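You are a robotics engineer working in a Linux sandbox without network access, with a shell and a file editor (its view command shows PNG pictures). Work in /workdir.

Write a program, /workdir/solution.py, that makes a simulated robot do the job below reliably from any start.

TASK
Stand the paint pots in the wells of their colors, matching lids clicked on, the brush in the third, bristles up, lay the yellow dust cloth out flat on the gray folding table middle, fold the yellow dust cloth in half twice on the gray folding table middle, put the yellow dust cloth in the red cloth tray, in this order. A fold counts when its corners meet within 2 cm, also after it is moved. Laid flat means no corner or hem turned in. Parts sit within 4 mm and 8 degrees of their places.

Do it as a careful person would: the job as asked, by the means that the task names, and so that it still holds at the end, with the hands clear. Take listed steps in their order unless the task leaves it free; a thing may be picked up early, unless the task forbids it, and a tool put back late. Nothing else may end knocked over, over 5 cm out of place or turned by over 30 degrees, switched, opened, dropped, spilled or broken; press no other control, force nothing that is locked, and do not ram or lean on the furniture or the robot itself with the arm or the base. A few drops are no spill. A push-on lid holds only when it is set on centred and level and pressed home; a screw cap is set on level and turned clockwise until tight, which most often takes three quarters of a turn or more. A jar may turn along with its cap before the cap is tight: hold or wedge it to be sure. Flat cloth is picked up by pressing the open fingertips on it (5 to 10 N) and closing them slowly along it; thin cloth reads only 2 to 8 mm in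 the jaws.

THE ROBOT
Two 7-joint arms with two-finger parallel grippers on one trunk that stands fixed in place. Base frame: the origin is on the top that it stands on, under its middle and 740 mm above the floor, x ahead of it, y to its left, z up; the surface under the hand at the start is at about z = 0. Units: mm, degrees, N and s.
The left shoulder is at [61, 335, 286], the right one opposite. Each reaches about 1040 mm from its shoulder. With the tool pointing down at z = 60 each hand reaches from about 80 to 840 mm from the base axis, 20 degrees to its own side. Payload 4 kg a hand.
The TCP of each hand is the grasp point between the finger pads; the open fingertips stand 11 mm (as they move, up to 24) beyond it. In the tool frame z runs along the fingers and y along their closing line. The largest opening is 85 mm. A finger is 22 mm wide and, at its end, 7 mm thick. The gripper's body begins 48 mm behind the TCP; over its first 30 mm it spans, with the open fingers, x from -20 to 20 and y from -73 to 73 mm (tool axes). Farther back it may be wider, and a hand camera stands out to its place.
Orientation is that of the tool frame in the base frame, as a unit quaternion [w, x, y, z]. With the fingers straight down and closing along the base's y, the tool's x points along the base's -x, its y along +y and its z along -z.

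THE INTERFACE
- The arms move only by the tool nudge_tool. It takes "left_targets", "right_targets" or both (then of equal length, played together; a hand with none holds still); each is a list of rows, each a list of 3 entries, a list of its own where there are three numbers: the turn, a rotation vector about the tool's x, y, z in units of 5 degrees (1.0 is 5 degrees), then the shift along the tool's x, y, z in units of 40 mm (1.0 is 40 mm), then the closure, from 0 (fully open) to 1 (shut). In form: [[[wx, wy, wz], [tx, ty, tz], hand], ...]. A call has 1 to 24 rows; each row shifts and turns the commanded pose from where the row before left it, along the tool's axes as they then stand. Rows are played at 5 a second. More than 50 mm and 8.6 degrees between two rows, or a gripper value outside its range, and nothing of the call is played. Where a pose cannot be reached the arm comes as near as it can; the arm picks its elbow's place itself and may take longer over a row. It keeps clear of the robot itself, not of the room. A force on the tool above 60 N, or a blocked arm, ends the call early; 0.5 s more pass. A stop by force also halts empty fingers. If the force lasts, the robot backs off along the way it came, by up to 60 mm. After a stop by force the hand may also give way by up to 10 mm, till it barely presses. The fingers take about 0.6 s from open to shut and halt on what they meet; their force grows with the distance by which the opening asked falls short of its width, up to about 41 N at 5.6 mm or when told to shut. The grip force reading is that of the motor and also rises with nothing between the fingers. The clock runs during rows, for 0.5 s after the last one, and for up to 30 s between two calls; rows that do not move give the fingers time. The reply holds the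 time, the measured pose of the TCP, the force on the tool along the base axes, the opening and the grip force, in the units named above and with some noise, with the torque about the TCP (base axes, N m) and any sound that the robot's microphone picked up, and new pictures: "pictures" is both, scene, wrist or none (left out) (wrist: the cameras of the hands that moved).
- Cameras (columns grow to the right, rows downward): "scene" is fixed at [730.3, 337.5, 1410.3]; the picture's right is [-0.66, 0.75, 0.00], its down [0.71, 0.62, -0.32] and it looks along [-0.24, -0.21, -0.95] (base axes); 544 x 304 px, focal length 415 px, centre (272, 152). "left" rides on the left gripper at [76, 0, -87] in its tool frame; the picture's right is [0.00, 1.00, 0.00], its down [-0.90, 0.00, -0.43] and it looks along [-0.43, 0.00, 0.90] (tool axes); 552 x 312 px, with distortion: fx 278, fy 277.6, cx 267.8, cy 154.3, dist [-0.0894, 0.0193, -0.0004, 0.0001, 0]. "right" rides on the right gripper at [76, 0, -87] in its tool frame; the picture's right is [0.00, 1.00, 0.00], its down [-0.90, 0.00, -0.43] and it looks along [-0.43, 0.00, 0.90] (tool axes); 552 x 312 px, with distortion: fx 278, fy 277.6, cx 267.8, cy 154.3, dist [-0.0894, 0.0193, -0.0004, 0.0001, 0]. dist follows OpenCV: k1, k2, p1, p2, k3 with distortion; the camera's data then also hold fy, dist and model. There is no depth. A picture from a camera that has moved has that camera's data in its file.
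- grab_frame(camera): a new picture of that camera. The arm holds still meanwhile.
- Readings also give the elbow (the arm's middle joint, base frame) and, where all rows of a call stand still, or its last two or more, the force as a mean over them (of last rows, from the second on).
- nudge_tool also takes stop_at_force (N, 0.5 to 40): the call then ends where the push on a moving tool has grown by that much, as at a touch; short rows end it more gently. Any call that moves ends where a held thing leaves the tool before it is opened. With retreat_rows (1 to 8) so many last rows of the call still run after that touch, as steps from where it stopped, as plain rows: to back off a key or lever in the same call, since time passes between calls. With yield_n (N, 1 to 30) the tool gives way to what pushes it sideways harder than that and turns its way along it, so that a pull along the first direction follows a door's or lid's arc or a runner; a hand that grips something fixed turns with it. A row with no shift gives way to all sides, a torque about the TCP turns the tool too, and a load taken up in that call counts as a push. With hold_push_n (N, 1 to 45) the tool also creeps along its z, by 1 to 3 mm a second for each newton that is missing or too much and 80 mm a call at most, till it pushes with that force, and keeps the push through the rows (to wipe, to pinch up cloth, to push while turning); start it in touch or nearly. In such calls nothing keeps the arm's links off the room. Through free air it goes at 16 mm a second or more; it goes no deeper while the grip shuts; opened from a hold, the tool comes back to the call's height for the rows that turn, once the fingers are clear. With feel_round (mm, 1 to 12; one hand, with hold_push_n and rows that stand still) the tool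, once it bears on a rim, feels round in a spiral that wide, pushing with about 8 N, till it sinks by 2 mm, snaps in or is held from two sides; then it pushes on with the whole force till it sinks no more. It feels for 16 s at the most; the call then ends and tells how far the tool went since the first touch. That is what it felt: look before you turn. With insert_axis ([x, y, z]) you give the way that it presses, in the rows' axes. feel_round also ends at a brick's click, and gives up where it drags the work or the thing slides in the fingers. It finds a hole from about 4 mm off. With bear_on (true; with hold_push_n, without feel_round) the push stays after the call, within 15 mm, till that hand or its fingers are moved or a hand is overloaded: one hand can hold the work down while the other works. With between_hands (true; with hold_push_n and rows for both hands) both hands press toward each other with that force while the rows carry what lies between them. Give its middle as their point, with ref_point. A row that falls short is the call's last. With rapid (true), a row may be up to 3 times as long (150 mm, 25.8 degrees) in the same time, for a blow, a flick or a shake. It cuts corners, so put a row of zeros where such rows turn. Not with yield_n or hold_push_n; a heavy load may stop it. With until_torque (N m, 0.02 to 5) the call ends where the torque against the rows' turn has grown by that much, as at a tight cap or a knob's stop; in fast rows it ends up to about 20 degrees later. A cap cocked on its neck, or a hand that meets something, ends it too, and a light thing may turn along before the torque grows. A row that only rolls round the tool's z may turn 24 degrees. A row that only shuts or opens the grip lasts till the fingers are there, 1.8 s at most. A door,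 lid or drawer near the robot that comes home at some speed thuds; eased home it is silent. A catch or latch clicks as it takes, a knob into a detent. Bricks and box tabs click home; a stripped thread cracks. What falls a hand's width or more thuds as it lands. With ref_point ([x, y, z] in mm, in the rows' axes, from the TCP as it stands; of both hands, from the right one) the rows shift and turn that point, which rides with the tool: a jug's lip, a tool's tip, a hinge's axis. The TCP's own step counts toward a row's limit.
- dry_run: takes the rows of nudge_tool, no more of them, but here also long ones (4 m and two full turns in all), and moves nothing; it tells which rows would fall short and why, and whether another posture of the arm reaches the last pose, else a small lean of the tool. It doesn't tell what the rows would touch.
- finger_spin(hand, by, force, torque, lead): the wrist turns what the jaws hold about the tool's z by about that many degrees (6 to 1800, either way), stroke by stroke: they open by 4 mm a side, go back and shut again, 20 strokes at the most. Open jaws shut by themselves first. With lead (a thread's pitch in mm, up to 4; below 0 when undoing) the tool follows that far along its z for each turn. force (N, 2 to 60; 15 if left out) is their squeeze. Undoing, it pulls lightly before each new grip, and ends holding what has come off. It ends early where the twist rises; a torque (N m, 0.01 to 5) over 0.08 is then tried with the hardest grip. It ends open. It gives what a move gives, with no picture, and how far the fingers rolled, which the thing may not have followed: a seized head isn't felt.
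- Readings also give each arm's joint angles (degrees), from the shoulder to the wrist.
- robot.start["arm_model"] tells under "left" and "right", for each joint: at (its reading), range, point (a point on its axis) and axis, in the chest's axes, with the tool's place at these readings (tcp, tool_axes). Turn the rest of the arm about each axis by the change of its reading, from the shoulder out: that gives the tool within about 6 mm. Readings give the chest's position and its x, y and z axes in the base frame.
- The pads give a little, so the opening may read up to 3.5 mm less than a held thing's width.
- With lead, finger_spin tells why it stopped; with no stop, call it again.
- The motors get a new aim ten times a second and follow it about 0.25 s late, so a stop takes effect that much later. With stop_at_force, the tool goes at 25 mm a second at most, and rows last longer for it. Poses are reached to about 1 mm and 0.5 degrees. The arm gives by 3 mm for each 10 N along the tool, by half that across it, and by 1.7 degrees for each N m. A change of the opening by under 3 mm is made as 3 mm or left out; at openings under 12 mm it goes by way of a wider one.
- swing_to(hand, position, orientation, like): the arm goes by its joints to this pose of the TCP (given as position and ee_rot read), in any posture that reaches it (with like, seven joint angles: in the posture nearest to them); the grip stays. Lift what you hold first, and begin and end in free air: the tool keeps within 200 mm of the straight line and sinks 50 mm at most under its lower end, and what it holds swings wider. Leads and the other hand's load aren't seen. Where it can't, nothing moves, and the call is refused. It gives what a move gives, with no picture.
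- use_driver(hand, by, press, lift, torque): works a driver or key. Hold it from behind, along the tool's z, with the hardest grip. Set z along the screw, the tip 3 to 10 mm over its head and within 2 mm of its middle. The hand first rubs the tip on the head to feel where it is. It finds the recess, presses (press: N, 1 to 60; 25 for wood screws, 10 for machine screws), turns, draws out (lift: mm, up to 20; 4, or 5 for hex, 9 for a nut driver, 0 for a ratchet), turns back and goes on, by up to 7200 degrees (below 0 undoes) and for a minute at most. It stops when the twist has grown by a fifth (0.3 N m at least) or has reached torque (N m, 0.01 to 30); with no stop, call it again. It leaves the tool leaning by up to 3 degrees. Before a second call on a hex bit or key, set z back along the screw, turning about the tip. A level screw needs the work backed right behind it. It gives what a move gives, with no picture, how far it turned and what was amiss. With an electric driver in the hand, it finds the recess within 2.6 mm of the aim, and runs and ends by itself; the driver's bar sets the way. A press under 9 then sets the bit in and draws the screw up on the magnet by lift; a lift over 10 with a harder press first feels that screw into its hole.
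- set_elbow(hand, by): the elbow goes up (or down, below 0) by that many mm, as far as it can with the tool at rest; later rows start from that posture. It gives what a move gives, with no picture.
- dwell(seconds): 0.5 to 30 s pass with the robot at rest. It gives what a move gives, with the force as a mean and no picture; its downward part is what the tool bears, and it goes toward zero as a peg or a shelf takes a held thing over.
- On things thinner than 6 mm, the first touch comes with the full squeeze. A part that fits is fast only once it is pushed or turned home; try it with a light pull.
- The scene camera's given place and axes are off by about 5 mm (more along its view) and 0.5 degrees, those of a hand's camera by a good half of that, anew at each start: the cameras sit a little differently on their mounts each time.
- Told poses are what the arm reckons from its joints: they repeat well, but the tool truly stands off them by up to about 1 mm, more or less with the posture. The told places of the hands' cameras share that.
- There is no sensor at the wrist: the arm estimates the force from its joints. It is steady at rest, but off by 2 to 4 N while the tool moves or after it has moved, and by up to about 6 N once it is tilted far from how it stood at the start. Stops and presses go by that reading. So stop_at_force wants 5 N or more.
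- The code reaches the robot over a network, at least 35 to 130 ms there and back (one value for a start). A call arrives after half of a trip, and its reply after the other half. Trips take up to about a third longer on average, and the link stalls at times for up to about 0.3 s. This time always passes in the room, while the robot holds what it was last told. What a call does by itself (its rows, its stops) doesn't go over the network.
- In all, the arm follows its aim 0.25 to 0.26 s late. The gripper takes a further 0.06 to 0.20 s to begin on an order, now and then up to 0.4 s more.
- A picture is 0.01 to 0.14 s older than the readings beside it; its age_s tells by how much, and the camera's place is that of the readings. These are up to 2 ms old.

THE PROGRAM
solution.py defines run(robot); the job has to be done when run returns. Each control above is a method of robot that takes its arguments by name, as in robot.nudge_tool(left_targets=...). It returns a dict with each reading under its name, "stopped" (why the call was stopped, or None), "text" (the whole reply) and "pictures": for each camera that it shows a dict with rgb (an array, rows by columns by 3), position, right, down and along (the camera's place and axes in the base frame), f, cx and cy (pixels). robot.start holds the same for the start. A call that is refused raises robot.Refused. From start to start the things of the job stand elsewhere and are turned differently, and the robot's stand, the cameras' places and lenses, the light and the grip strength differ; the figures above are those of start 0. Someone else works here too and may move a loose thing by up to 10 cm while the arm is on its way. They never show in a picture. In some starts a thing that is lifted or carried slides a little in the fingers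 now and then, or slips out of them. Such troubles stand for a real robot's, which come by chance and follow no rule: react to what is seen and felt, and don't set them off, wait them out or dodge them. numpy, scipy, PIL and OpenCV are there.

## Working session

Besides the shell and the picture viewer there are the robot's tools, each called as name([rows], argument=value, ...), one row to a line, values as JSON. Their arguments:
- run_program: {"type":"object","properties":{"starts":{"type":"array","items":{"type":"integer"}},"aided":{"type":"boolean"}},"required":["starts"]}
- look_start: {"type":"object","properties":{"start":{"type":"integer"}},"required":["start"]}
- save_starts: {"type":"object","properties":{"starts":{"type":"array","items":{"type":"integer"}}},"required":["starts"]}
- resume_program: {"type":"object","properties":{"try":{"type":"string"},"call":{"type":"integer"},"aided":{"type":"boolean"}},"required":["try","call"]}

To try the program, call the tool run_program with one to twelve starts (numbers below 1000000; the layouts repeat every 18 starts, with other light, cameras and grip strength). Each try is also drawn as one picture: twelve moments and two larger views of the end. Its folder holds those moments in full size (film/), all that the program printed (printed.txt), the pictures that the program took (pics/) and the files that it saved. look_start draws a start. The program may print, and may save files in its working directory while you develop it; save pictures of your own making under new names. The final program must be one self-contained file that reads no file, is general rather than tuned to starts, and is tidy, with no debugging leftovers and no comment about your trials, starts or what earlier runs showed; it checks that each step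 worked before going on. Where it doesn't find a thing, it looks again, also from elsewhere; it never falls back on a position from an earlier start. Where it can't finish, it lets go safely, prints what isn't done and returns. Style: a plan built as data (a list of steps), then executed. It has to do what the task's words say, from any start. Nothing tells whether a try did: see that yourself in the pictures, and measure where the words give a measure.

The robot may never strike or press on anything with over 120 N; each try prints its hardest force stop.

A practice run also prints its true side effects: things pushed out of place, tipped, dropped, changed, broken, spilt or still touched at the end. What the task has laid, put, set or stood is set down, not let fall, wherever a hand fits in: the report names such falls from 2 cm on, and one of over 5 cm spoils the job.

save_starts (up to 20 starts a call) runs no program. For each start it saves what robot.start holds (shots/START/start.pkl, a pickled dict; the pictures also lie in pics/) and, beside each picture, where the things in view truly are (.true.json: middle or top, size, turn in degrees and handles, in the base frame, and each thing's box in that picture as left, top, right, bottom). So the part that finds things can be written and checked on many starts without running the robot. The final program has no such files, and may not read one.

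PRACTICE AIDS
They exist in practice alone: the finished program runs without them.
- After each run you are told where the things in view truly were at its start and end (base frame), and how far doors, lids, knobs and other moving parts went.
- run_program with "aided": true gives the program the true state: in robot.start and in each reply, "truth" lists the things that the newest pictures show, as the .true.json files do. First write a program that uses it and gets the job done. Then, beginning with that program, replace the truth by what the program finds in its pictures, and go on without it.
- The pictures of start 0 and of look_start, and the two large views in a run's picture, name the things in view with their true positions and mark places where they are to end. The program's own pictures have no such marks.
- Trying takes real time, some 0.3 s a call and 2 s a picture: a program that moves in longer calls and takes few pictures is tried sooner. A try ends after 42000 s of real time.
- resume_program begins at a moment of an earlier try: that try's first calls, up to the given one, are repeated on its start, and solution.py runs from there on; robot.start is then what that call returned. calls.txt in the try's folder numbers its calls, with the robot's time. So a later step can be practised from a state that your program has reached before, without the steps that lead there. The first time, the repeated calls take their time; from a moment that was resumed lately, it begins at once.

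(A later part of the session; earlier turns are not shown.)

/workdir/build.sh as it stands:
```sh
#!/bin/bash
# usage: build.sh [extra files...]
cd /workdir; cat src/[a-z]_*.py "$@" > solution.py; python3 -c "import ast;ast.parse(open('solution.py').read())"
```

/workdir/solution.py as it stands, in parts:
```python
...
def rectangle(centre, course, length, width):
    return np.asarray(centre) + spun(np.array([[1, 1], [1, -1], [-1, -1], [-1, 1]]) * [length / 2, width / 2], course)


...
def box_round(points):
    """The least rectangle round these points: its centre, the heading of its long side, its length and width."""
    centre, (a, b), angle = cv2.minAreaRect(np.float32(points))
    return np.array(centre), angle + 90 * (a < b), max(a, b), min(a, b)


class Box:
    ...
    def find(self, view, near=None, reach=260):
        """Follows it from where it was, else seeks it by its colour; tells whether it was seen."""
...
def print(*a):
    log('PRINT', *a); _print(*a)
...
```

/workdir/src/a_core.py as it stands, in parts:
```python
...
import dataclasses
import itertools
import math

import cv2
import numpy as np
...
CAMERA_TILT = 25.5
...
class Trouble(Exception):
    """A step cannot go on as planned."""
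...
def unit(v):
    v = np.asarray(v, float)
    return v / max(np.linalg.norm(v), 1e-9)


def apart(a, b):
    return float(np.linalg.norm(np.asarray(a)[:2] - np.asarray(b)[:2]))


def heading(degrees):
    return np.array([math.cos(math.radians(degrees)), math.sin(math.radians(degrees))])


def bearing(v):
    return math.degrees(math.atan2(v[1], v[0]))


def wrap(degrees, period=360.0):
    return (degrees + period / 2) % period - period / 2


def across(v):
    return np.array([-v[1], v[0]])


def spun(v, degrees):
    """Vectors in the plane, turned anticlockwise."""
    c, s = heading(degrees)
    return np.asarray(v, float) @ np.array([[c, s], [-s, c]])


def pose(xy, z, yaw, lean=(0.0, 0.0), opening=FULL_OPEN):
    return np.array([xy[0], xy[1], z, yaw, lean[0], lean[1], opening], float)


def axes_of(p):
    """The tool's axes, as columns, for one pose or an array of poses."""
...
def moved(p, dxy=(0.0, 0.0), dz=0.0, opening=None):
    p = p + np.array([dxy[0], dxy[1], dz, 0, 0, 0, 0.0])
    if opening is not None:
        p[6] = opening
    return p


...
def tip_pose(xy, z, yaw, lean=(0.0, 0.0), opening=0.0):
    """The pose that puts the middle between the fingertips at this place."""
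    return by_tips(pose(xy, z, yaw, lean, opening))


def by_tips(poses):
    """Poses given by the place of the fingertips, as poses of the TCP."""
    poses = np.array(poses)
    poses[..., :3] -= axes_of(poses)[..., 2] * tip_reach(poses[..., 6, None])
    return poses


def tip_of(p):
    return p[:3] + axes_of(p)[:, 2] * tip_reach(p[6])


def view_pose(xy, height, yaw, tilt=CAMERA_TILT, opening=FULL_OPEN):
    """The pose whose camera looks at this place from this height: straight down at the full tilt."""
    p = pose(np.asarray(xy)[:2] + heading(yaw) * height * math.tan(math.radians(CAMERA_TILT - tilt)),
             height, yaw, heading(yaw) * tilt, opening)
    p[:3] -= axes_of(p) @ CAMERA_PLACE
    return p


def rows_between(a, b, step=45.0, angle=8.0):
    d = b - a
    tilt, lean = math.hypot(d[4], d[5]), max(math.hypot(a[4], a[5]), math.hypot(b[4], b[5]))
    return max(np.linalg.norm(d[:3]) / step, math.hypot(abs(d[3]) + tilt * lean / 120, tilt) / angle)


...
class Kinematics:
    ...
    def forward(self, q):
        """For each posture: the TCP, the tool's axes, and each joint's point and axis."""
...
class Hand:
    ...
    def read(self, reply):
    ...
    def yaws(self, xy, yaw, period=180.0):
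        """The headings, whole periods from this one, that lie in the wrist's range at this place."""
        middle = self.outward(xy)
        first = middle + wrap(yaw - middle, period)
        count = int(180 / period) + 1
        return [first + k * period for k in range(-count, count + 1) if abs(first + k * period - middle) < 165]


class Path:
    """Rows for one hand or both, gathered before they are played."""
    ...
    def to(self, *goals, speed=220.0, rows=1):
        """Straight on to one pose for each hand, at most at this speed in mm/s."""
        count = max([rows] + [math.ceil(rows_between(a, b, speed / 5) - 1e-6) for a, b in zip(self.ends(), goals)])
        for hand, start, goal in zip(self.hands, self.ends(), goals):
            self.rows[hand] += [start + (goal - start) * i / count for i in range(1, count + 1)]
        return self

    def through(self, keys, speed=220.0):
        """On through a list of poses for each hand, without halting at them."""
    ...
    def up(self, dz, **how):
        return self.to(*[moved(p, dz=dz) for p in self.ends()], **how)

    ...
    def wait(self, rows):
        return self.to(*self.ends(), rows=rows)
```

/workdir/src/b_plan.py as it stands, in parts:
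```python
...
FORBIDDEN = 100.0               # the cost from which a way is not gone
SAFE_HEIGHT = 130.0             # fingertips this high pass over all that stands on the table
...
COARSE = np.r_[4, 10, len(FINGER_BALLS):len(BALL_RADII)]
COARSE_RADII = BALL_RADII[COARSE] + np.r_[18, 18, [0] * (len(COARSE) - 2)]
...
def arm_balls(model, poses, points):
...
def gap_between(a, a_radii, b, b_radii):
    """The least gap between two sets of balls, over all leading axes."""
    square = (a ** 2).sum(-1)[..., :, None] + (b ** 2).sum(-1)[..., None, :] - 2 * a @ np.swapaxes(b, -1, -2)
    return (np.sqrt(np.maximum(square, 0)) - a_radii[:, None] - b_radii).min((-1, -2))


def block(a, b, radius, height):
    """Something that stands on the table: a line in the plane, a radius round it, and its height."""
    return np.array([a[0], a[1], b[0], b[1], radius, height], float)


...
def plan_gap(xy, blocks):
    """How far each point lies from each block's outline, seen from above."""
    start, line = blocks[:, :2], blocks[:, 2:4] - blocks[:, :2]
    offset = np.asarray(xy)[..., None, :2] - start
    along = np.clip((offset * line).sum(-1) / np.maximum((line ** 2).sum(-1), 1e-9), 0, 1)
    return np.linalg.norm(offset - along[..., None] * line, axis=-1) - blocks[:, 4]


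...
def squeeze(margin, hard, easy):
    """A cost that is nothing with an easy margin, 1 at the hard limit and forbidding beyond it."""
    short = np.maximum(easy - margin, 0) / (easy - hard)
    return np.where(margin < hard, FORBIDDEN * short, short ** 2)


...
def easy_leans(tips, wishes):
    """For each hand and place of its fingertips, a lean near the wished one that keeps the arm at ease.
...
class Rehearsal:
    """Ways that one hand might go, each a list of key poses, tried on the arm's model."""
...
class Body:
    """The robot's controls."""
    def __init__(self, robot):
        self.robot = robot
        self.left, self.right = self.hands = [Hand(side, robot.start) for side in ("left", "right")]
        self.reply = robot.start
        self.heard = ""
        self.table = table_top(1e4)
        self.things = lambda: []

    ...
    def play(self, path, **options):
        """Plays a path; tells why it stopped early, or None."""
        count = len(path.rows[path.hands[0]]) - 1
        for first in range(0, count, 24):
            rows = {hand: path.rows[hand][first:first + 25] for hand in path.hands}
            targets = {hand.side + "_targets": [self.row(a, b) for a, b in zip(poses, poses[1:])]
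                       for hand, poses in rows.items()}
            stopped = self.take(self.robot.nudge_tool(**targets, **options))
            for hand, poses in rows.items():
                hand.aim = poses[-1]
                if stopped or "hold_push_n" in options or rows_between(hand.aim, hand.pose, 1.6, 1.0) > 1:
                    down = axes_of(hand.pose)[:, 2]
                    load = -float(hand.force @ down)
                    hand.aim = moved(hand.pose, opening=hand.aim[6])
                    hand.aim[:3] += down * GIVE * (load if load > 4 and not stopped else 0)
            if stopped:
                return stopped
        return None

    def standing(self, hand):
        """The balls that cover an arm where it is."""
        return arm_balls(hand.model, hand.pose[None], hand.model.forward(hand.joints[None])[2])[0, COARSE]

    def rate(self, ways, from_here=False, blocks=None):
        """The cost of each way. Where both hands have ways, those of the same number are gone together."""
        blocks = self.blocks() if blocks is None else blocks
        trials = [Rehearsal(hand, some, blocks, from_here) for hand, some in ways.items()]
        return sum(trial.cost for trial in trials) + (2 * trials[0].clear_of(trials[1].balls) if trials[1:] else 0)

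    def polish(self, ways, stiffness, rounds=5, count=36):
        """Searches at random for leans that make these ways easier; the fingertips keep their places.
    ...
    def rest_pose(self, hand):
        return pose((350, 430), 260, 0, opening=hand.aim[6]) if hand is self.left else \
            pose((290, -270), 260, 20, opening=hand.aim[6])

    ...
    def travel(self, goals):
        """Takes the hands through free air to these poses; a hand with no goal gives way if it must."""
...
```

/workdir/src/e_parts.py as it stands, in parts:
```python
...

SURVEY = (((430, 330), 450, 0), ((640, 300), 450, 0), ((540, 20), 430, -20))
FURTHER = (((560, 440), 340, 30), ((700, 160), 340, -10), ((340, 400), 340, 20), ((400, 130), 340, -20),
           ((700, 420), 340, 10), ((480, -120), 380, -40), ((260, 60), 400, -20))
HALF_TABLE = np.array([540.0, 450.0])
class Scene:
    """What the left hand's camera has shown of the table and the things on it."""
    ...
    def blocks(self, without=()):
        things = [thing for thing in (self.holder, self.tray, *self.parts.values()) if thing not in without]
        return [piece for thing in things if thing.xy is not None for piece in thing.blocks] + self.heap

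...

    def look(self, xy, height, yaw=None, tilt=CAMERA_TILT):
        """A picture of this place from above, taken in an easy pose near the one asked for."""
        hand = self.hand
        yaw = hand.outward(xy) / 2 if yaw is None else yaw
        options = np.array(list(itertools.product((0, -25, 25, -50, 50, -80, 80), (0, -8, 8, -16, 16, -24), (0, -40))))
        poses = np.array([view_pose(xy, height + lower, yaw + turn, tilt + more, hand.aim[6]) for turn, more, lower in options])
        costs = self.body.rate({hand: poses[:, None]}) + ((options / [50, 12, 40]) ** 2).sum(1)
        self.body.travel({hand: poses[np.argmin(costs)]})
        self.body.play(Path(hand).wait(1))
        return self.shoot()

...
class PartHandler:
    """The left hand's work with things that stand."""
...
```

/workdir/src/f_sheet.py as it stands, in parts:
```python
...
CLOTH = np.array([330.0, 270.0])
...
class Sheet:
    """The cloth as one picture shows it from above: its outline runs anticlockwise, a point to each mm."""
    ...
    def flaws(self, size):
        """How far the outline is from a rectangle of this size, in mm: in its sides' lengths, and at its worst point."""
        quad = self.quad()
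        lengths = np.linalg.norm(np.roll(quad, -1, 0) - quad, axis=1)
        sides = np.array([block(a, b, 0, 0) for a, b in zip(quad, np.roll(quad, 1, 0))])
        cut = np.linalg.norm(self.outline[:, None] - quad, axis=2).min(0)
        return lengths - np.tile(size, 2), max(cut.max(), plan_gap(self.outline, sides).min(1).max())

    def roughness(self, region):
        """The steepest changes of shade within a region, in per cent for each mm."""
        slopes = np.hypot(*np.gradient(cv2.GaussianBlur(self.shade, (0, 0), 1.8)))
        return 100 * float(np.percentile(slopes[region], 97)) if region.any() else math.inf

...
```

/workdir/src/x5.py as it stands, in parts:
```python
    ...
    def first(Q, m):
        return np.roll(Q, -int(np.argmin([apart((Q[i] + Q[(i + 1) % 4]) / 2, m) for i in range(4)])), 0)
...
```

```bash
cd /workdir; python3 - <<'EOF'
p='src/b_plan.py'; s=open(p).read()
s=s.replace('''    def standing(self, hand):
        """The balls that cover an arm where it is."""
        return arm_balls(hand.model, hand.pose[None], hand.model.forward(hand.joints[None])[2])[0, COARSE]
''','''    def play_out(self, path):
        """Plays a path to its end, also where the cloth leaves a hand on the way; tells whether it did leave."""
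        stopped, left = self.play(path), False
        while stopped:
            if "left the tool" not in stopped:
                raise Trouble(f"the way is barred: {stopped}")
            rest = [path.rows[hand][self.row_reached:] for hand in path.hands]
            path, left = Path(*path.hands).through(rest, 130), True
            stopped = self.play(path)
        return left
''')
s=s.replace('''            if stopped:
                return stopped
        return None

    def play_out''','''            if stopped:
                row = re.search(r"row (\\d+)", stopped)
                self.row_reached = min(count, first + (int(row.group(1)) if row else 24))
                return stopped
        return None

    def play_out''')
s=s.replace('''        self.heard = ""
        self.table''','''        self.heard, self.row_reached = "", 0
        self.table''')
open(p,'w').write(s)
p='src/a_core.py'; s=open(p).read()
s=s.replace("import math\n","import math\nimport re\n"); open(p,'w').write(s)
p='src/e_parts.py'; s=open(p).read()
s=s.replace('''    def look(self, xy, height, yaw=None, tilt=CAMERA_TILT):
        """A picture of this place from above, taken in an easy pose near the one asked for."""
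''','''    def look(self, xy, height, yaw=None, tilt=CAMERA_TILT, ahead=0.0):
        """A picture from above with this place so far ahead of its middle, taken in an easy pose near the one asked for."""
''')
s=s.replace('''        poses = np.array([view_pose(xy, height + lower, yaw + turn, tilt + more, hand.aim[6]) for turn, more, lower in options])
''','''        poses = np.array([view_pose(xy[:2] - heading(yaw + turn) * ahead, height + lower, yaw + turn, tilt + more)
                          for turn, more, lower in options])
''')
s=s.replace("SURVEY = (((430, 330), 450, 0), ((640, 300), 450, 0), ((540, 20), 430, -20))","SURVEY = (((430, 330), 450, 0), ((640, 300), 450, 0), ((540, 20), 430, -20))")
open(p,'w').write(s)
EOF
cat > src/g_cloth.py <<'EOF'


# ---------------------------------------------------------------- handling the cloth
# Most moves with the cloth are of one kind: pinch it, let it hang, glide it onto the table and let go.
# Held by two corners it spreads out. Held by the ends of its middle line it falls in half, corner on corner.

MIDDLE_SIZE = 400.0
ROBOT_BLOCKS = [block((0, 0), (0, 0), 50, 60), block((0, 0), (42, 0), 32, 110),
                block((61, 335), (61, 335), 54, 300), block((61, -335), (61, -335), 54, 300)]


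@dataclasses.dataclass
class Grip:
    """A place to pinch: the fingers close along the heading, give or take the play in degrees."""
    xy: np.ndarray
    heading: float
    opening: float
    play: float = 0.0
    height: float = 2.0
    scoop: bool = False         # the finger ahead stands still, and the other comes to it
    upright: float = 12.0       # the lean that costs one

    @property
    def held(self):
        return self.xy + heading(self.heading) * self.opening / 2 * self.scoop

    def stroke(self, low, opening):
        """The pose at this opening of a scoop that began in the pose low."""
        ahead = heading(self.heading)
        roll = math.degrees(math.asin(min(0.45, self.height / (opening + 7))))
        c, s = heading(roll)
        z = max(self.height, (opening + 7) * s) - s * opening / 2
        side = across(ahead)
        return tip_pose(self.held - ahead * c * opening / 2, z, low[3], side * (low[4:6] @ side) + ahead * roll, opening)


@dataclasses.dataclass
class Hold:
    """How the cloth hangs from its grips, and how it is to lie behind them when it has landed."""
    grips: list
    span: float                 # between the hands when the cloth is taut
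    drop: float                 # from the fingertips down to the hem
    lead: float                 # of the cloth ahead of the hands
    width: float
    body: float = None          # held by an edge or a corner: the heading from there into the cloth
    lean: float = 0.0           # of the fingers, as they let go
    bias: tuple = (0.0, 0.0)    # of the pinches, forward and to the left's advantage
    straight: float = 0.0       # the cost of landing 30 degrees off the robot's forward direction
    stray: float = 25.0         # the cost of landing wholly outside the table's middle
    after: object = None        # from the landed cloth's corners to the cost of what comes next

    @property
    def glide(self):
        """Distances ahead and heights of the fingertips that lay the cloth out behind them, hem first."""
        drop = self.drop
        return np.array([(0, drop + 18), (70, drop - 22), (drop / 2 + 58, drop / 2), (drop + 14, 32), (drop + 36, 18)])


class ClothHandler:
    """Plans and makes single moves with the cloth."""

    def __init__(self, scene):
        self.scene, self.body = scene, scene.body

    @staticmethod
    def pinch_ways(hand, grip):
        """The ways down onto a grip, with their costs."""
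        ways, costs = [], []
        for turn in (0.0, -grip.play, grip.play)[:3 if grip.play else 1]:
            for yaw in hand.yaws(grip.xy, grip.heading + 90 + turn):
                for lean in (0, -4, 4, -10, 10, -20, 20):
                    low = tip_pose(grip.xy + heading(yaw) * lean * 0.4, grip.height + abs(lean) * 0.17, yaw,
                                   heading(yaw) * lean, grip.opening)
                    if grip.scoop:
                        low = moved(grip.stroke(low, grip.opening), dz=abs(lean) * 0.17)
                    ways.append([moved(low, dz=SAFE_HEIGHT), moved(low, dz=40), low])
                    costs.append((turn / 30) ** 2 + (lean / grip.upright) ** 2)
        return np.array(ways), np.array(costs)

    def pinches(self, grips, keep=3):
        """The cheapest ways to take the grips, no two of them alike in their wrists' turns: (cost, {hand: (grip, pose)})."""
        found = []
        for hands in itertools.permutations(self.body.hands, len(grips)):
            options = [self.pinch_ways(hand, grip) for hand, grip in zip(hands, grips)]
            trials = [Rehearsal(hand, ways, self.body.blocks(), steps=1) for hand, (ways, _) in zip(hands, options)]
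            costs = [trial.cost + extra for trial, (_, extra) in zip(trials, options)]
            picks = np.array(list(itertools.product(*[np.argsort(cost)[:10] for cost in costs])))
            total = sum(cost[pick] for cost, pick in zip(costs, picks.T))
            if len(hands) == 2:
                gaps = gap_between(trials[0].balls[picks[:, 0]], COARSE_RADII, trials[1].balls[picks[:, 1]], COARSE_RADII)
                total = total + 2 * squeeze(gaps.min(1), 10, 45)
            seen = []
            for i in np.argsort(total):
                lows = np.array([trial.ways[pick, -1] for trial, pick in zip(trials, picks[i])])
                if total[i] < FORBIDDEN and all(abs(lows[:, 3] - other).max() > 90 for other in seen):
                    seen.append(lows[:, 3])
                    found.append((float(total[i]), dict(zip(hands, zip(grips, lows)))))
        return sorted(found, key=lambda option: option[0])[:keep]

    def ease(self, grips):
        """The cost of taking these grips."""
        return min([FORBIDDEN] + [cost for cost, _ in self.pinches(grips, 1)])

    def outside(self, corners):
        """The share of a rectangle that lies outside the table's middle."""
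        u, v = (share.reshape(-1, 1) for share in np.meshgrid(*[np.linspace(0.03, 0.97, 12)] * 2))
        points = corners[..., :1, :] + u * (corners[..., 1:2, :] - corners[..., :1, :]) \
            + v * (corners[..., 3:, :] - corners[..., :1, :])
        return np.clip((abs(points - self.scene.middle).max(-1) - MIDDLE_SIZE / 2) / 24 + 0.5, 0, 1).mean(-1)

    def room(self, points):
        """How far these places on the table are from the robot and from all that stands there."""
        return plan_gap(points, np.array(ROBOT_BLOCKS + self.body.things())).min(-1)

    def landings(self, hold):
        """Places to land the cloth on: rows of cost, the hands' last x and y, and their course; and the cloth's corners."""
        length, run = hold.drop + hold.lead, hold.glide[-1, 0]
        shifts = np.array([(x, y) for x in range(-40, 161, 20) for y in range(-120, 121, 30)], float)
        centres = self.scene.middle + shifts
        swept = np.array([(u, v) for u in np.linspace(-run, 15, 9) for v in np.linspace(-0.5, 0.5, 9) * hold.width])
        rows, corners = [], []
        for course in range(-180, 180, 15):
            ends = centres + heading(course) * (length / 2 - hold.lead)
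            shapes = centres[:, None] + rectangle((0, 0), course, length, hold.width)
            cost = hold.stray * self.outside(shapes) + (shifts ** 2).sum(1) / 130 ** 2 + hold.straight * (course / 30) ** 2 \
                + 2 * squeeze(self.room(ends[:, None] + spun(swept, course)).min(1), 4, 25)
            best = np.argsort(cost)[[0, 1, 2, 4, 7, 11, 17, 25]]
            rows.append(np.c_[cost[best], ends[best], np.full(len(best), course)]), corners.append(shapes[best])
        rows, corners = np.vstack(rows), np.vstack(corners)
        return rows[rows[:, 0] < FORBIDDEN], corners[rows[:, 0] < FORBIDDEN]

    @staticmethod
    def flights(hold, taken, ends, courses):
        """For each landing, each hand's keys from the pinch to the end of the glide, and how far the cloth turns."""
        glide, places = hold.glide, np.array([grip.xy for grip, _ in taken.values()])
        centre = places.mean(0)
        line = bearing(places[0] - places[-1]) if len(places) == 2 else hold.body + 90
        if hold.body is None:
            turns = wrap(courses - line - 90, 180)
        else:
            ahead = line + 90 + 180 * (abs(wrap(line + 90 - hold.body)) < 90)
            turns = wrap(courses - ahead)
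        onward, before = (np.array([heading(angle) for angle in angles]) for angles in (courses, courses - turns))
        shares = np.r_[0, 0, 0.33, 0.67, [1] * (1 + len(glide))]
        flights = {}
        for (hand, (grip, low)), side in zip(taken.items(), (1, -1) if len(places) == 2 else (0,)):
            half = np.array([[heading(line + turn * share) * side for share in shares] for turn in turns])
            keys = np.zeros(half.shape[:2] + (7,))
            keys[:, :, :2] = centre + (ends - onward * glide[-1, 0] - centre)[:, None] * shares[:, None] + half * hold.span / 2
            keys[:, 5:, :2] += onward[:, None] * glide[:, :1]
            keys[:, 0, :2] = grip.xy
            keys[:, :, 2] = np.r_[min(110.0, hold.drop / 2), [hold.drop + 45] * 4, glide[:, 1]]
            twist = 0.0
            if hold.body is not None and side:
                twist = wrap(bearing(-heading(line) * side - heading(ahead)) - grip.heading)
            keys[:, :, 3] = low[3] + turns[:, None] * shares + twist * np.r_[0, 0.5, [1] * (3 + len(glide))]
            flights[hand] = keys
        wishes = onward[:, None] * hold.lean * np.r_[[0] * (2 + len(glide)), 0.4, 0.9, 1][:, None]
        leans = easy_leans({hand: keys[:, :, :3].reshape(-1, 3) for hand, keys in flights.items()}, wishes.reshape(-1, 2))
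        for hand, (grip, low) in taken.items():
            keys = flights[hand]
            keys[:, :, 4:6] = leans[hand].reshape(wishes.shape)
            keys[:, 0, 4:6] = (keys[:, 0, 4:6] + low[4:6]) / 2
            flights[hand] = np.concatenate([np.tile(low, (len(turns), 1, 1)), by_tips(keys)], 1)
            on_left = np.sign(before @ across(centre - grip.xy))
            flights[hand][:, :2, :2] += (before * (hold.bias[0] + hold.bias[1] * on_left[:, None]))[:, None]
        return flights, turns

    def plan(self, hold):
        """The best pinch and flight for a hold: (cost, the pinch, each hand's keys, the landed cloth's corners)."""
        pinches, options = self.pinches(hold.grips), []
        rows, shapes = self.landings(hold) if pinches else ((), ())
        for cost, taken in pinches if len(rows) else ():
            flights, turns = self.flights(hold, taken, rows[:, 1:3], rows[:, 3])
            total = cost + rows[:, 0] + (turns / 120) ** 2
            easy = np.ones(len(rows), bool)
            for hand, keys in flights.items():
                azimuth = np.degrees(np.arctan2(*(keys[:, :, 1::-1] - hand.model.shoulder[1::-1]).transpose(2, 0, 1)))
                easy &= abs(keys[:, :, 3] - azimuth).max(1) < 185
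            picks = np.flatnonzero(easy)[np.argsort(total[easy])[:48]]
            if len(picks):
                rated = total[picks] + self.body.rate({hand: keys[picks] for hand, keys in flights.items()})
                options += [(value, total[i], taken, {hand: keys[i] for hand, keys in flights.items()}, shapes[i])
                            for value, i in zip(rated, picks)]
        options.sort(key=lambda option: option[0])
        for i, (_, cost, taken, flights, shape) in enumerate(options[:3] if options and options[0][0] >= FORBIDDEN else ()):
            value, flights = self.body.polish(flights, np.r_[[0.02] * (len(hold.glide) + 4), 0.1, 0.3])
            options[i] = (cost + value, cost, taken, flights, shape)
        best, tried = None, []
        for value, _, taken, flights, shape in sorted(options, key=lambda option: option[0]):
            if value >= FORBIDDEN or len(tried) == 16 or best and value >= best[0] - 0.3:
                break
            if all(abs(shape - other).max() > 45 for other in tried):
                tried.append(shape)
                value += min(FORBIDDEN / 2, hold.after(shape)) if hold.after else 0
                if not best or value < best[0]:
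                    best = (value, taken, flights, shape)
        return best

    def touch_down(self, lows, force):
        """Sets the fingertips on the cloth in these poses, one for each hand."""
        body = self.body
        body.travel({hand: moved(low, dz=SAFE_HEIGHT) for hand, low in lows.items()})
        body.play_out(Path(*lows).to(*[moved(low, dz=14) for low in lows.values()])
                      .to(*[moved(low, dz=1) for low in lows.values()], rows=2))
        body.play(Path(*lows).wait(4), hold_push_n=force)

    def pinch(self, taken, flights):
        """Pinches the cloth up and lifts it a little; gives the thickness that each hand holds."""
        body, hands = self.body, list(taken)
        grips, lows = [grip for grip, _ in taken.values()], [flights[hand][0] for hand in hands]
        self.touch_down(dict(zip(hands, lows)), 7)
        path = Path(*hands)
        if grips[0].scoop:
            for opening in np.arange(grips[0].opening - 3.5, 6, -3.5):
                path.to(*[grip.stroke(low, opening) + moved(hand.aim - low, opening=0)
                          for hand, grip, low in zip(hands, grips, lows)])
        else:
            path.grip(14, 2)
        body.play(path.grip(0), hold_push_n=7)
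        body.play_out(Path(*hands).up(25, speed=60))
        return np.array([hand.opening for hand in hands])

    def let_go(self, hands, opening=44.0):
        self.body.play_out(Path(*hands).grip(opening, 2).wait(2).up(40, speed=110).up(70))

    def lay(self, plan):
        """Pinches the cloth, lets it hang and glides it onto the table; tells whether the pinch took."""
        _, taken, flights, _ = plan
        hands, keys = list(flights), [way[1:] for way in flights.values()]
        took = self.pinch(taken, flights).min() > 0.8
        if took:
            self.body.play_out(Path(*hands).through([k[:1] for k in keys], 130).through([k[1:6] for k in keys], 190).wait(4))
            self.body.play_out(Path(*hands).through([k[6:8] for k in keys], 150).through([k[8:] for k in keys], 90))
        else:
            self.body.play_out(Path(*hands).up(-15, speed=60))
        self.let_go(hands)
        return took

    def pat(self, spots, outward, height=2.0):
        """Presses creases flat with the shut fingertips, spot after spot, each time coming down outward."""
        for _, taken in self.pinches([Grip(spots[-1], bearing(outward), 0.0, 25, height, upright=8)], 1):
            (hand, (_, low)), = taken.items()
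            lows = [moved(low, spot - spots[-1]) for spot in spots]
            self.body.travel({hand: moved(lows[0], -outward * 25, 90)})
            path = Path(hand).to(moved(lows[0], -outward * 25, 24))
            for low in lows:
                self.body.play_out(path.to(moved(low, dz=3), speed=60))
                self.body.play(Path(hand).wait(self.PAT_ROWS), hold_push_n=self.PAT_FORCE)
                path = Path(hand).to(moved(low, dz=10))
            self.body.play_out(path.up(90))

    PAT_ROWS, PAT_FORCE = 8, 15

    def drag(self, corners, goal):
        """Slides a folded cloth, with the open fingertips pressed on its middle, till its corners lie at the goal."""
        hand, start, end = self.body.left, corners.mean(0), goal.mean(0)
        diagonal = bearing(corners[3] - corners[1])
        shares, ways, costs = np.linspace(0, 1, 7), [], []
        for bow, late, yaw, lean in itertools.product((0, 0.1, 0.2, -0.1), (0.0, 0.35), hand.yaws(start, diagonal + 90),
                                                      (0, -8, 8)):
            places = start + np.outer(shares, end - start) + np.outer(np.sin(np.pi * shares ** 0.7), across(end - start) * bow)
            turns = wrap(bearing(goal[3] - goal[1]) - diagonal) * np.clip((shares - late) / 0.6, 0, 1)
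            room = self.room(np.array([place + spun(corners - start, turn) for place, turn in zip(places, turns)]))
            ways.append([tip_pose(place, 7, yaw + turn, heading(yaw + turn) * lean, 80) for place, turn in zip(places, turns)])
            costs.append(abs(bow) * 8 + abs(lean) / 4 + late + 3 * np.minimum(squeeze(room[1:].min(), 0, 30), 20))
        costs = self.body.rate({hand: np.array(ways)}) + costs
        if costs.min() >= FORBIDDEN:
            raise Trouble("no way to slide the cloth")
        way = np.array(ways[np.argmin(costs)])
        self.touch_down({hand: way[0]}, 9)
        self.body.play(Path(hand).through([way[1:] + np.eye(7)[2] * (hand.aim[2] - way[0, 2])], 90).wait(1), hold_push_n=9)
        self.body.play_out(Path(hand).up(30, speed=80).up(70))
EOF
cat > src/h_work.py <<'EOF'


# ---------------------------------------------------------------- the steps with the cloth
# A folded cloth's corners are kept in one order. Folded once: the open corner and the crease's end on the side that
# is turned over next, then the crease's other end and the other open corner. Folded twice, they end with the four
# corners that meet.

HALF, QUARTER = np.array([270.0, 163.0]), np.array([163.0, 135.0])


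def ordered(quad, like):
    """The corners of a four-sided figure in the order of those of a like one."""
    orders = [np.roll(quad[::step], shift, 0) for step in (1, -1) for shift in range(4)]
    return min(orders, key=lambda order: ((order - order.mean(0) - like + like.mean(0)) ** 2).sum())


class ClothWork:
    """Spreading, folding and stowing the cloth; each step ends with a look at what it has done."""
    BIAS, SCOOPS, OVER, TURN_LEAN, SWEEP = (-2.0, 3.0), (44, 41, 46), 3.0, 40.0, "lean"
    OVERHANG, FACE_LEAN, TRAY_LEAN = 30.0, 70.0, 25.0

    def __init__(self, scene):
        self.scene, self.body, self.handler = scene, scene.body, ClothHandler(scene)
        self.near, self.corners = None, None
        self.random = np.random.default_rng(0)

    def see(self, height, yaw=0.0, z=2.0):
        """The cloth from above, whole if it can be had; it is sought all over the table if need be."""
        body, scene = self.body, self.scene
        if rows_between(body.right.aim, body.rest_pose(body.right)) > 0.5:
            body.travel({body.right: body.rest_pose(body.right)})
        spots, sheet = [spot[0] for spot in SURVEY + FURTHER], None
        for attempt in range(len(spots)):
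            view = scene.look(self.near, height, yaw, ahead=0.17 * height)
            try:
                sheet = Sheet(view, self.near, z=z)
            except Trouble:
                self.near, height = np.array(spots[attempt], float), 500
                continue
            self.near = sheet.centre
            if sheet.whole or attempt >= 3:
                return sheet
            height, yaw = min(height + 50, 560), (30, -30, 60)[attempt]
        raise Trouble("the cloth was not found")

    # ------------------------------------------------------------ spreading

    def corner_holds(self, sheet, luck):
        """Ways to hang the cloth by one corner or two, the most promising first."""
        holds, corners = [], sheet.corners()[:5]
        grips = {corner: Grip(corner.xy + heading(corner.inward) * 20, corner.inward, 40, 20) for corner in corners}
        for a, b in itertools.combinations(corners, 2):
            gap, hem = apart(a.xy, b.xy), abs(wrap(a.index - b.index, len(sheet.outline)))
            side, other = CLOTH if gap > 285 else CLOTH[::-1]
            if 110 < gap < CLOTH[0] + 12 and not sheet.folded:
                worth = math.sqrt(a.trust * b.trust) * (1.0 if hem < side + 25 else 0.3)
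                holds.append((worth, Hold([grips[a], grips[b]], side - 30, other - 24, 14, side,
                                          bearing(sheet.centre - (a.xy + b.xy) / 2),
                                          after=lambda corners: self.handler.ease(self.fold_hold(corners).grips))))
        for corner in corners:
            holds.append((0.02 + 0.08 * corner.trust,
                          Hold([grips[corner]], 0, math.hypot(*CLOTH) - 30, 20, 200, corner.inward, stray=3)))
        return [hold for _, hold in sorted(holds, key=lambda pair: -pair[0] * self.random.uniform(luck, 1))]

    def spread(self, sheet, luck):
        """Lifts the cloth and lays it down anew; gives the places at which it was pinched, as it now lies."""
        for hold in self.corner_holds(sheet, luck):
            plan = self.handler.plan(hold)
            if plan:
                if self.handler.lay(plan):
                    self.near = plan[3].mean(0)
                return plan[3][:2]
        raise Trouble("no corner of the cloth can be reached")

    def lay_flat(self):
        scene = self.scene
        scene.heap, pinched = [], ()
        self.near = scene.middle + (40, -30) if self.near is None else self.near
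        scene.tray.find(scene.look(scene.tray.xy, 400, -20, ahead=60))
        for attempt in range(10):
            sheet = self.see(520 if attempt else 430)
            if sheet.fits(CLOTH, 0.9, 14, 22):
                quad = sheet.quad()
                for corner in {min(range(4), key=lambda i: apart(quad[i], xy)) for xy in pinched}:
                    outward = unit(unit(quad[corner] - quad[corner - 1]) + unit(quad[corner] - quad[corner - 3]))
                    self.handler.pat([quad[corner] - outward * 24], outward)
                sheet = self.see(520) if len(pinched) else sheet
                if sheet.fits(CLOTH, 0.94, 10, 14) and self.handler.outside(sheet.quad()) < 0.3:
                    self.corners = sheet.quad()
                    return
            pinched = self.spread(sheet, 1.0 if attempt < 2 else 0.3)
        raise Trouble("the cloth does not come to lie flat")

    # ------------------------------------------------------------ folding

    def fold_hold(self, corners):
        """The hold by the middles of the long sides."""
        corners = np.roll(corners, -int(apart(corners[1], corners[2]) > apart(corners[0], corners[1])), 0)
        a, b = corners[:2].mean(0), corners[2:].mean(0)
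        line = unit(b - a)
        return Hold([Grip(xy, bearing(line) + 90, 40) for xy in (a + line * 12, b - line * 12)],
                    apart(a, b) - 26, CLOTH[0] / 2 - 20, 12, CLOTH[1], lean=-35, bias=self.BIAS, straight=3,
                    after=lambda half: self.turn_over(half[[3, 0, 1, 2]], self.SCOOPS[0])[0])

    def fold_once(self):
        plan = self.handler.plan(self.fold_hold(self.corners))
        if not plan or not self.handler.lay(plan):
            raise Trouble("the middles of the cloth's sides could not be taken")
        self.near = plan[3].mean(0)
        sheet = self.see(380)
        self.corners = ordered(sheet.quad(), plan[3][[3, 0, 1, 2]])
        if not sheet.fits(HALF, 0.9, 13, 18):
            raise Trouble("the first fold is not true")

    def turn_over(self, corners, depth):
        """The best way to scoop up one end and lay it on the other: (cost, the pinch, each hand's keys)."""
        along = unit(corners[1] - corners[0])
        onward = across(along) * np.sign((corners[3] - corners[0]) @ across(along))
        insets = np.array([along * 14, -along * 14])
        grips = [Grip(xy + onward * (depth / 2 - 5), bearing(onward), depth + 10, height=2.5, scoop=True, upright=6)
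                 for xy in corners[:2] + insets]
        goals = corners[[3, 2]] + insets - onward * (depth - self.OVER)
        arc = ((0.12, 36), (0.32, 68), (0.55, 80), (0.78, 58), (0.94, 30), (1, 20), (1.16, 36))
        wishes = np.outer([0.15, -0.1, -0.45, -0.8, -1, -1, -1], onward * self.TURN_LEAN)
        best = (math.inf, None, None)
        for cost, taken in self.handler.pinches(grips):
            keys = {hand: np.array([pose(grip.held + (goal - grip.held) * share, z, low[3], opening=0) for share, z in arc])
                    for (hand, (grip, low)), goal in zip(taken.items(), goals)}
            for hand, leans in easy_leans({hand: way[:, :3] for hand, way in keys.items()}, wishes).items():
                keys[hand][:, 4:6] = leans
                keys[hand] = np.vstack([taken[hand][1], by_tips(keys[hand])])
            cost += self.body.rate({hand: way[None] for hand, way in keys.items()})[0]
            best = min(best, (cost, taken, keys), key=lambda option: option[0])
        if 4 < best[0] < 10 * FORBIDDEN:
            cost, keys = self.body.polish(best[2], np.array([0, 0.02, 0.02, 0.02, 0.02, 0.05, 0.2, 0.1]))
            best = (cost + 1, best[1], keys)
        return best

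    def pat_end(self, corners, depths, height):
        """Presses flat what the fingers have creased at the two corners of an end: the first two of these."""
        along, outward = unit(corners[1] - corners[0]), unit(corners[0] - corners[3])
        for corner, inset in ((corners[0], along * 13), (corners[1], -along * 13)):
            self.handler.pat([corner + inset - outward * depth for depth in depths], outward, height)

    def scoop(self):
        """Takes both layers of one end in the two hands; gives their keys for the fold and the depth of the pinch."""
        body = self.body
        for depth in self.SCOOPS:
            cost, taken, keys = self.turn_over(self.corners, depth)
            if cost >= FORBIDDEN:
                break
            held = self.handler.pinch(taken, keys)
            if held[0] > 4.2 and held[1] > 3.0 and held.max() < 10.5:
                return keys, depth
            body.play_out(Path(*taken).up(-20, speed=60))
            body.play_out(Path(*taken).to(*[moved(way[0], dz=5) for way in keys.values()], rows=5).up(60))
            self.pat_end(self.corners, (30, 14), 3)
            sheet = self.see(380)
            self.corners = ordered(sheet.quad(), self.corners)
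            if not sheet.fits(HALF, 0.9, 13, 20):
                break
        raise Trouble("both layers of the cloth's end could not be taken")

    def fold_again(self):
        body = self.body
        keys, depth = self.scoop()
        hands, half = list(keys), self.corners
        onward = heading(bearing(half[2:].mean(0) - half[:2].mean(0)))
        body.play_out(Path(*hands).through([keys[hand][1:5] for hand in hands], 110)
                      .through([keys[hand][5:7] for hand in hands], 70).wait(1))
        if self.SWEEP == "lean":
            body.play_out(Path(*hands).to(*[moved(hand.aim, dz=max(0, 29 * math.sin(math.radians(abs(hand.aim[4:6] @ onward))) - 11),
                                                  opening=44) for hand in hands], rows=3).wait(2))
            path = Path(*hands).to(*[moved(hand.aim, onward * (depth + 5), 12) for hand in hands], speed=70)
        else:
            body.play_out(Path(*hands).grip(36, 3).wait(2))
            path = Path(*hands).to(*[tip_pose(tip_of(hand.aim)[:2] + onward * 8, 13, hand.aim[3],
                                              hand.aim[4:6] - onward * (hand.aim[4:6] @ onward), 36) for hand in hands], speed=70)
            path.to(*[moved(p, onward * (depth + 12)) for p in path.ends()], speed=70)
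        body.play_out(path.up(40, speed=110).up(70))
        quarter = np.array([(half[0] + half[3]) / 2, (half[1] + half[2]) / 2, half[2], half[3]])
        self.near = quarter.mean(0)
        quarter = ordered(self.see(260, z=3).quad(), quarter)
        self.pat_end(quarter[::-1], (38, 22, 8), 5)
        sheet = self.see(260, z=3)
        self.corners = ordered(sheet.quad(), quarter)
        if not sheet.fits(QUARTER, 0.88, 16, 20):
            raise Trouble("the second fold is not true")

    # ------------------------------------------------------------ into the tray

    def slide_to_edge(self):
        """Slides the folded cloth till the corners that meet stand out over the table's left edge."""
        edge, shape = self.scene.middle[1] + HALF_TABLE[1], self.corners - self.corners[3]
        shape = spun(shape, 120 - bearing(-shape[1]))
        for short in (14, 0, 0, 0):
            goal = shape + (400, edge + self.OVERHANG - short)
            self.handler.drag(self.corners, goal)
            self.near = goal.mean(0)
            quad = ordered(self.see(260, 30, 3).quad(), goal)
            self.corners = spun(shape - shape[1], bearing(quad[0] - quad[1] + quad[3] - quad[2])
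                                - bearing(shape[0] - shape[1] + shape[3] - shape[2])) + quad[1]
            if abs(self.corners[3, 1] - edge - self.OVERHANG) < 4:
                return
        raise Trouble("the cloth did not come to the table's edge")

    def tray_flight(self):
        """The hand's keys from the grip on the corners that meet, over the table and down into the tray."""
        tray, corners, hand = self.scene.tray, self.corners, self.body.left
        outward = unit(corners[3] - corners[1])
        facing, edge = bearing(outward), self.scene.middle[1] + HALF_TABLE[1]
        grip = corners[3] - outward * (corners[3, 1] - edge - 11 * abs(outward[0]) - 4) / outward[1]
        drop, slant = apart(grip, corners[1]), wrap(facing - bearing(corners[3] - corners[2]))
        ways, costs = [], []
        for turn, side, hanging, landing in itertools.product(range(4), (-90, 90), (20, 32, 44), (self.TRAY_LEAN, 16)):
            yaw = tray.yaw + 90 * turn
            course = facing + wrap(yaw + slant - facing)
            ahead, slack = heading(course), (np.roll(tray.INSIDE, turn) - QUARTER) / 2
            end = tray.xy + ahead * (drop - math.hypot(*QUARTER) / 2) \
                - spun((slack - np.minimum(20, slack)) * np.sign(heading(slant)), yaw)
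            rise = ((0, 4, self.FACE_LEAN), (5, 50, self.FACE_LEAN - 15), (50, 160, 40), (110, drop + 125, 20))
            glide = ((drop + 26, drop + 125, hanging), (drop + 26, drop + 50, hanging), (drop - 6, drop + 2, hanging),
                     (drop / 2 - 16, drop / 2 + 4, (hanging + landing) / 2), (18, 38, landing), (0, 12, landing))
            ways.append([tip_pose(grip - outward * back, z, facing + side, -outward * lean) for back, z, lean in rise]
                        + [tip_pose(end - ahead * back, z, course + side, -ahead * lean) for back, z, lean in glide])
            costs.append(abs(hanging - 30) / 20 + (self.TRAY_LEAN - landing) / 2 + turn % 2)
        costs = self.body.rate({hand: np.array(ways)}) + costs
        if costs.min() >= FORBIDDEN:
            raise Trouble("no way into the tray")
        return np.array(ways[np.argmin(costs)]), outward

    def stow(self):
        body, hand, tray = self.body, self.body.left, self.scene.tray
        tray.find(self.scene.look(tray.xy, 400, -20, ahead=60))
        self.slide_to_edge()
        keys, outward = self.tray_flight()
        beside = moved(keys[0], outward * 55, opening=70)
        body.travel({hand: moved(beside, dz=135)})
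        body.play_out(Path(hand).to(beside).to(moved(keys[0], opening=70), speed=70).wait(1))
        body.play_out(Path(hand).grip(14, 4).grip(0).wait(2))
        if hand.opening < 2.5:
            body.play_out(Path(hand).grip(70, 3).to(beside, speed=70).up(135))
            raise Trouble("the fingers missed the folded cloth")
        body.play_out(Path(hand).through([keys[1:3]], 110).through([keys[3:5]], 190).through([keys[5:6]], 120).wait(5))
        body.play_out(Path(hand).through([keys[6:8]], 130).through([keys[8:]], 80).wait(1))
        axes, loose = axes_of(hand.aim), moved(hand.aim, opening=32)
        loose[:3] += axes[:, 1] * np.sign(axes[2, 1]) * 14
        body.play_out(Path(hand).to(loose, rows=3).wait(2))
        body.play_out(Path(hand).to(loose - np.r_[axes[:, 2] * 45, np.zeros(4)], speed=70).up(90))
        self.near = tray.xy
        quad = self.see(280, -20, tray.FLOOR + 3).quad()
        i = int(np.argmin([apart(corner, tip_of(keys[-1])) for corner in quad]))
        outward = unit(quad[i] - quad[i - 2])
        self.handler.pat([quad[i] - outward * depth for depth in (44, 28, 14)], outward, tray.FLOOR + 5)
        sheet = self.see(280, -20, tray.FLOOR + 3)
        if not sheet.fits(QUARTER, 0.85, 18, 25):
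            raise Trouble("the cloth does not lie folded in the tray")
EOF
python3 - <<'EOF'
p='/workdir/src/f_sheet.py'; s=open(p).read()
s=s.replace('''    def roughness(self, region):''','''    def fits(self, size, share, slack, flaw):
        """Whether it covers this share of a rectangle, with its sides and its worst point no farther off than so many mm."""
        lengths, worst = self.flaws(size)
        return self.area > share * np.prod(size) and abs(lengths).max() < slack and worst < flaw

    @property
    def folded(self):
        """Whether it is small and square like a cloth that is folded."""
        return self.area < 0.6 * np.prod(CLOTH) and self.area > 0.88 * np.prod(box_round(self.outline)[2:])

    def roughness(self, region):''')
open(p,'w').write(s)
EOF
cat > src/i_main.py <<'EOF'


# ---------------------------------------------------------------- the job

@dataclasses.dataclass
class Step:
    """A step of the job. Where it fails, the job goes on from the step that is named, or else from the next one."""
    words: str
    action: object
    back_to: str = None
    vital: bool = False


def make_plan(scene):
    parts, cloth = PartHandler(scene), ClothWork(scene)
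    flat = "lay the cloth out flat"
    return [Step("find the things", scene.survey, "find the things", vital=True),
            *[Step(words, functools.partial(parts.fit_in, name)) for words, name in (
                ("stand the cream pot in its well", "cream pot"), ("stand the green pot in its well", "green pot"),
                ("click the cream lid on", "cream lid"), ("click the green lid on", "green lid"),
                ("stand the brush in the third well", "brush"))],
            Step(flat, cloth.lay_flat, flat, vital=True),
            Step("fold the cloth in half", cloth.fold_once, flat, vital=True),
            Step("fold the cloth in half again", cloth.fold_again, flat, vital=True),
            Step("put the cloth in the tray", cloth.stow, flat, vital=True)]


def clear_away(body):
    """Lowers whatever the hands still hold, lets go and takes them up out of the way."""
    for hand in body.hands:
        with contextlib.suppress(Trouble, body.robot.Refused):
            if hand.aim[6] < 5 and hand.opening > 0.8:
                body.play(Path(hand).up(min(-1, 20 - tip_of(hand.aim)[2]), speed=25), stop_at_force=8)
            if hand.aim[6] < 40 or tip_of(hand.aim)[2] < SAFE_HEIGHT:
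                body.play(Path(hand).grip(max(44, hand.aim[6]), 3).up(max(1, SAFE_HEIGHT - tip_of(hand.aim)[2])))


def execute(plan, body, repeats=5):
    """Goes through the plan; gives the steps that are not done."""
    index, undone = 0, []
    while index < len(plan):
        step = plan[index]
        try:
            step.action()
        except (Trouble, body.robot.Refused) as trouble:
            print(f"{step.words}: {trouble}")
            clear_away(body)
            if step.back_to and repeats:
                index, repeats = [other.words for other in plan].index(step.back_to), repeats - 1
                continue
            if step.vital:
                return undone + plan[index:]
            undone.append(step)
        index += 1
    return undone


def run(robot):
    body = Body(robot)
    undone = execute(make_plan(Scene(body)), body)
    clear_away(body)
    print("not done: " + "; ".join(step.words for step in undone) if undone else "all done")
EOF
sed -i 's/^import itertools/import functools\nimport itertools/' src/a_core.py; ./build.sh; wc solution.py
```

```text
  2107  13538 112576 solution.py
```

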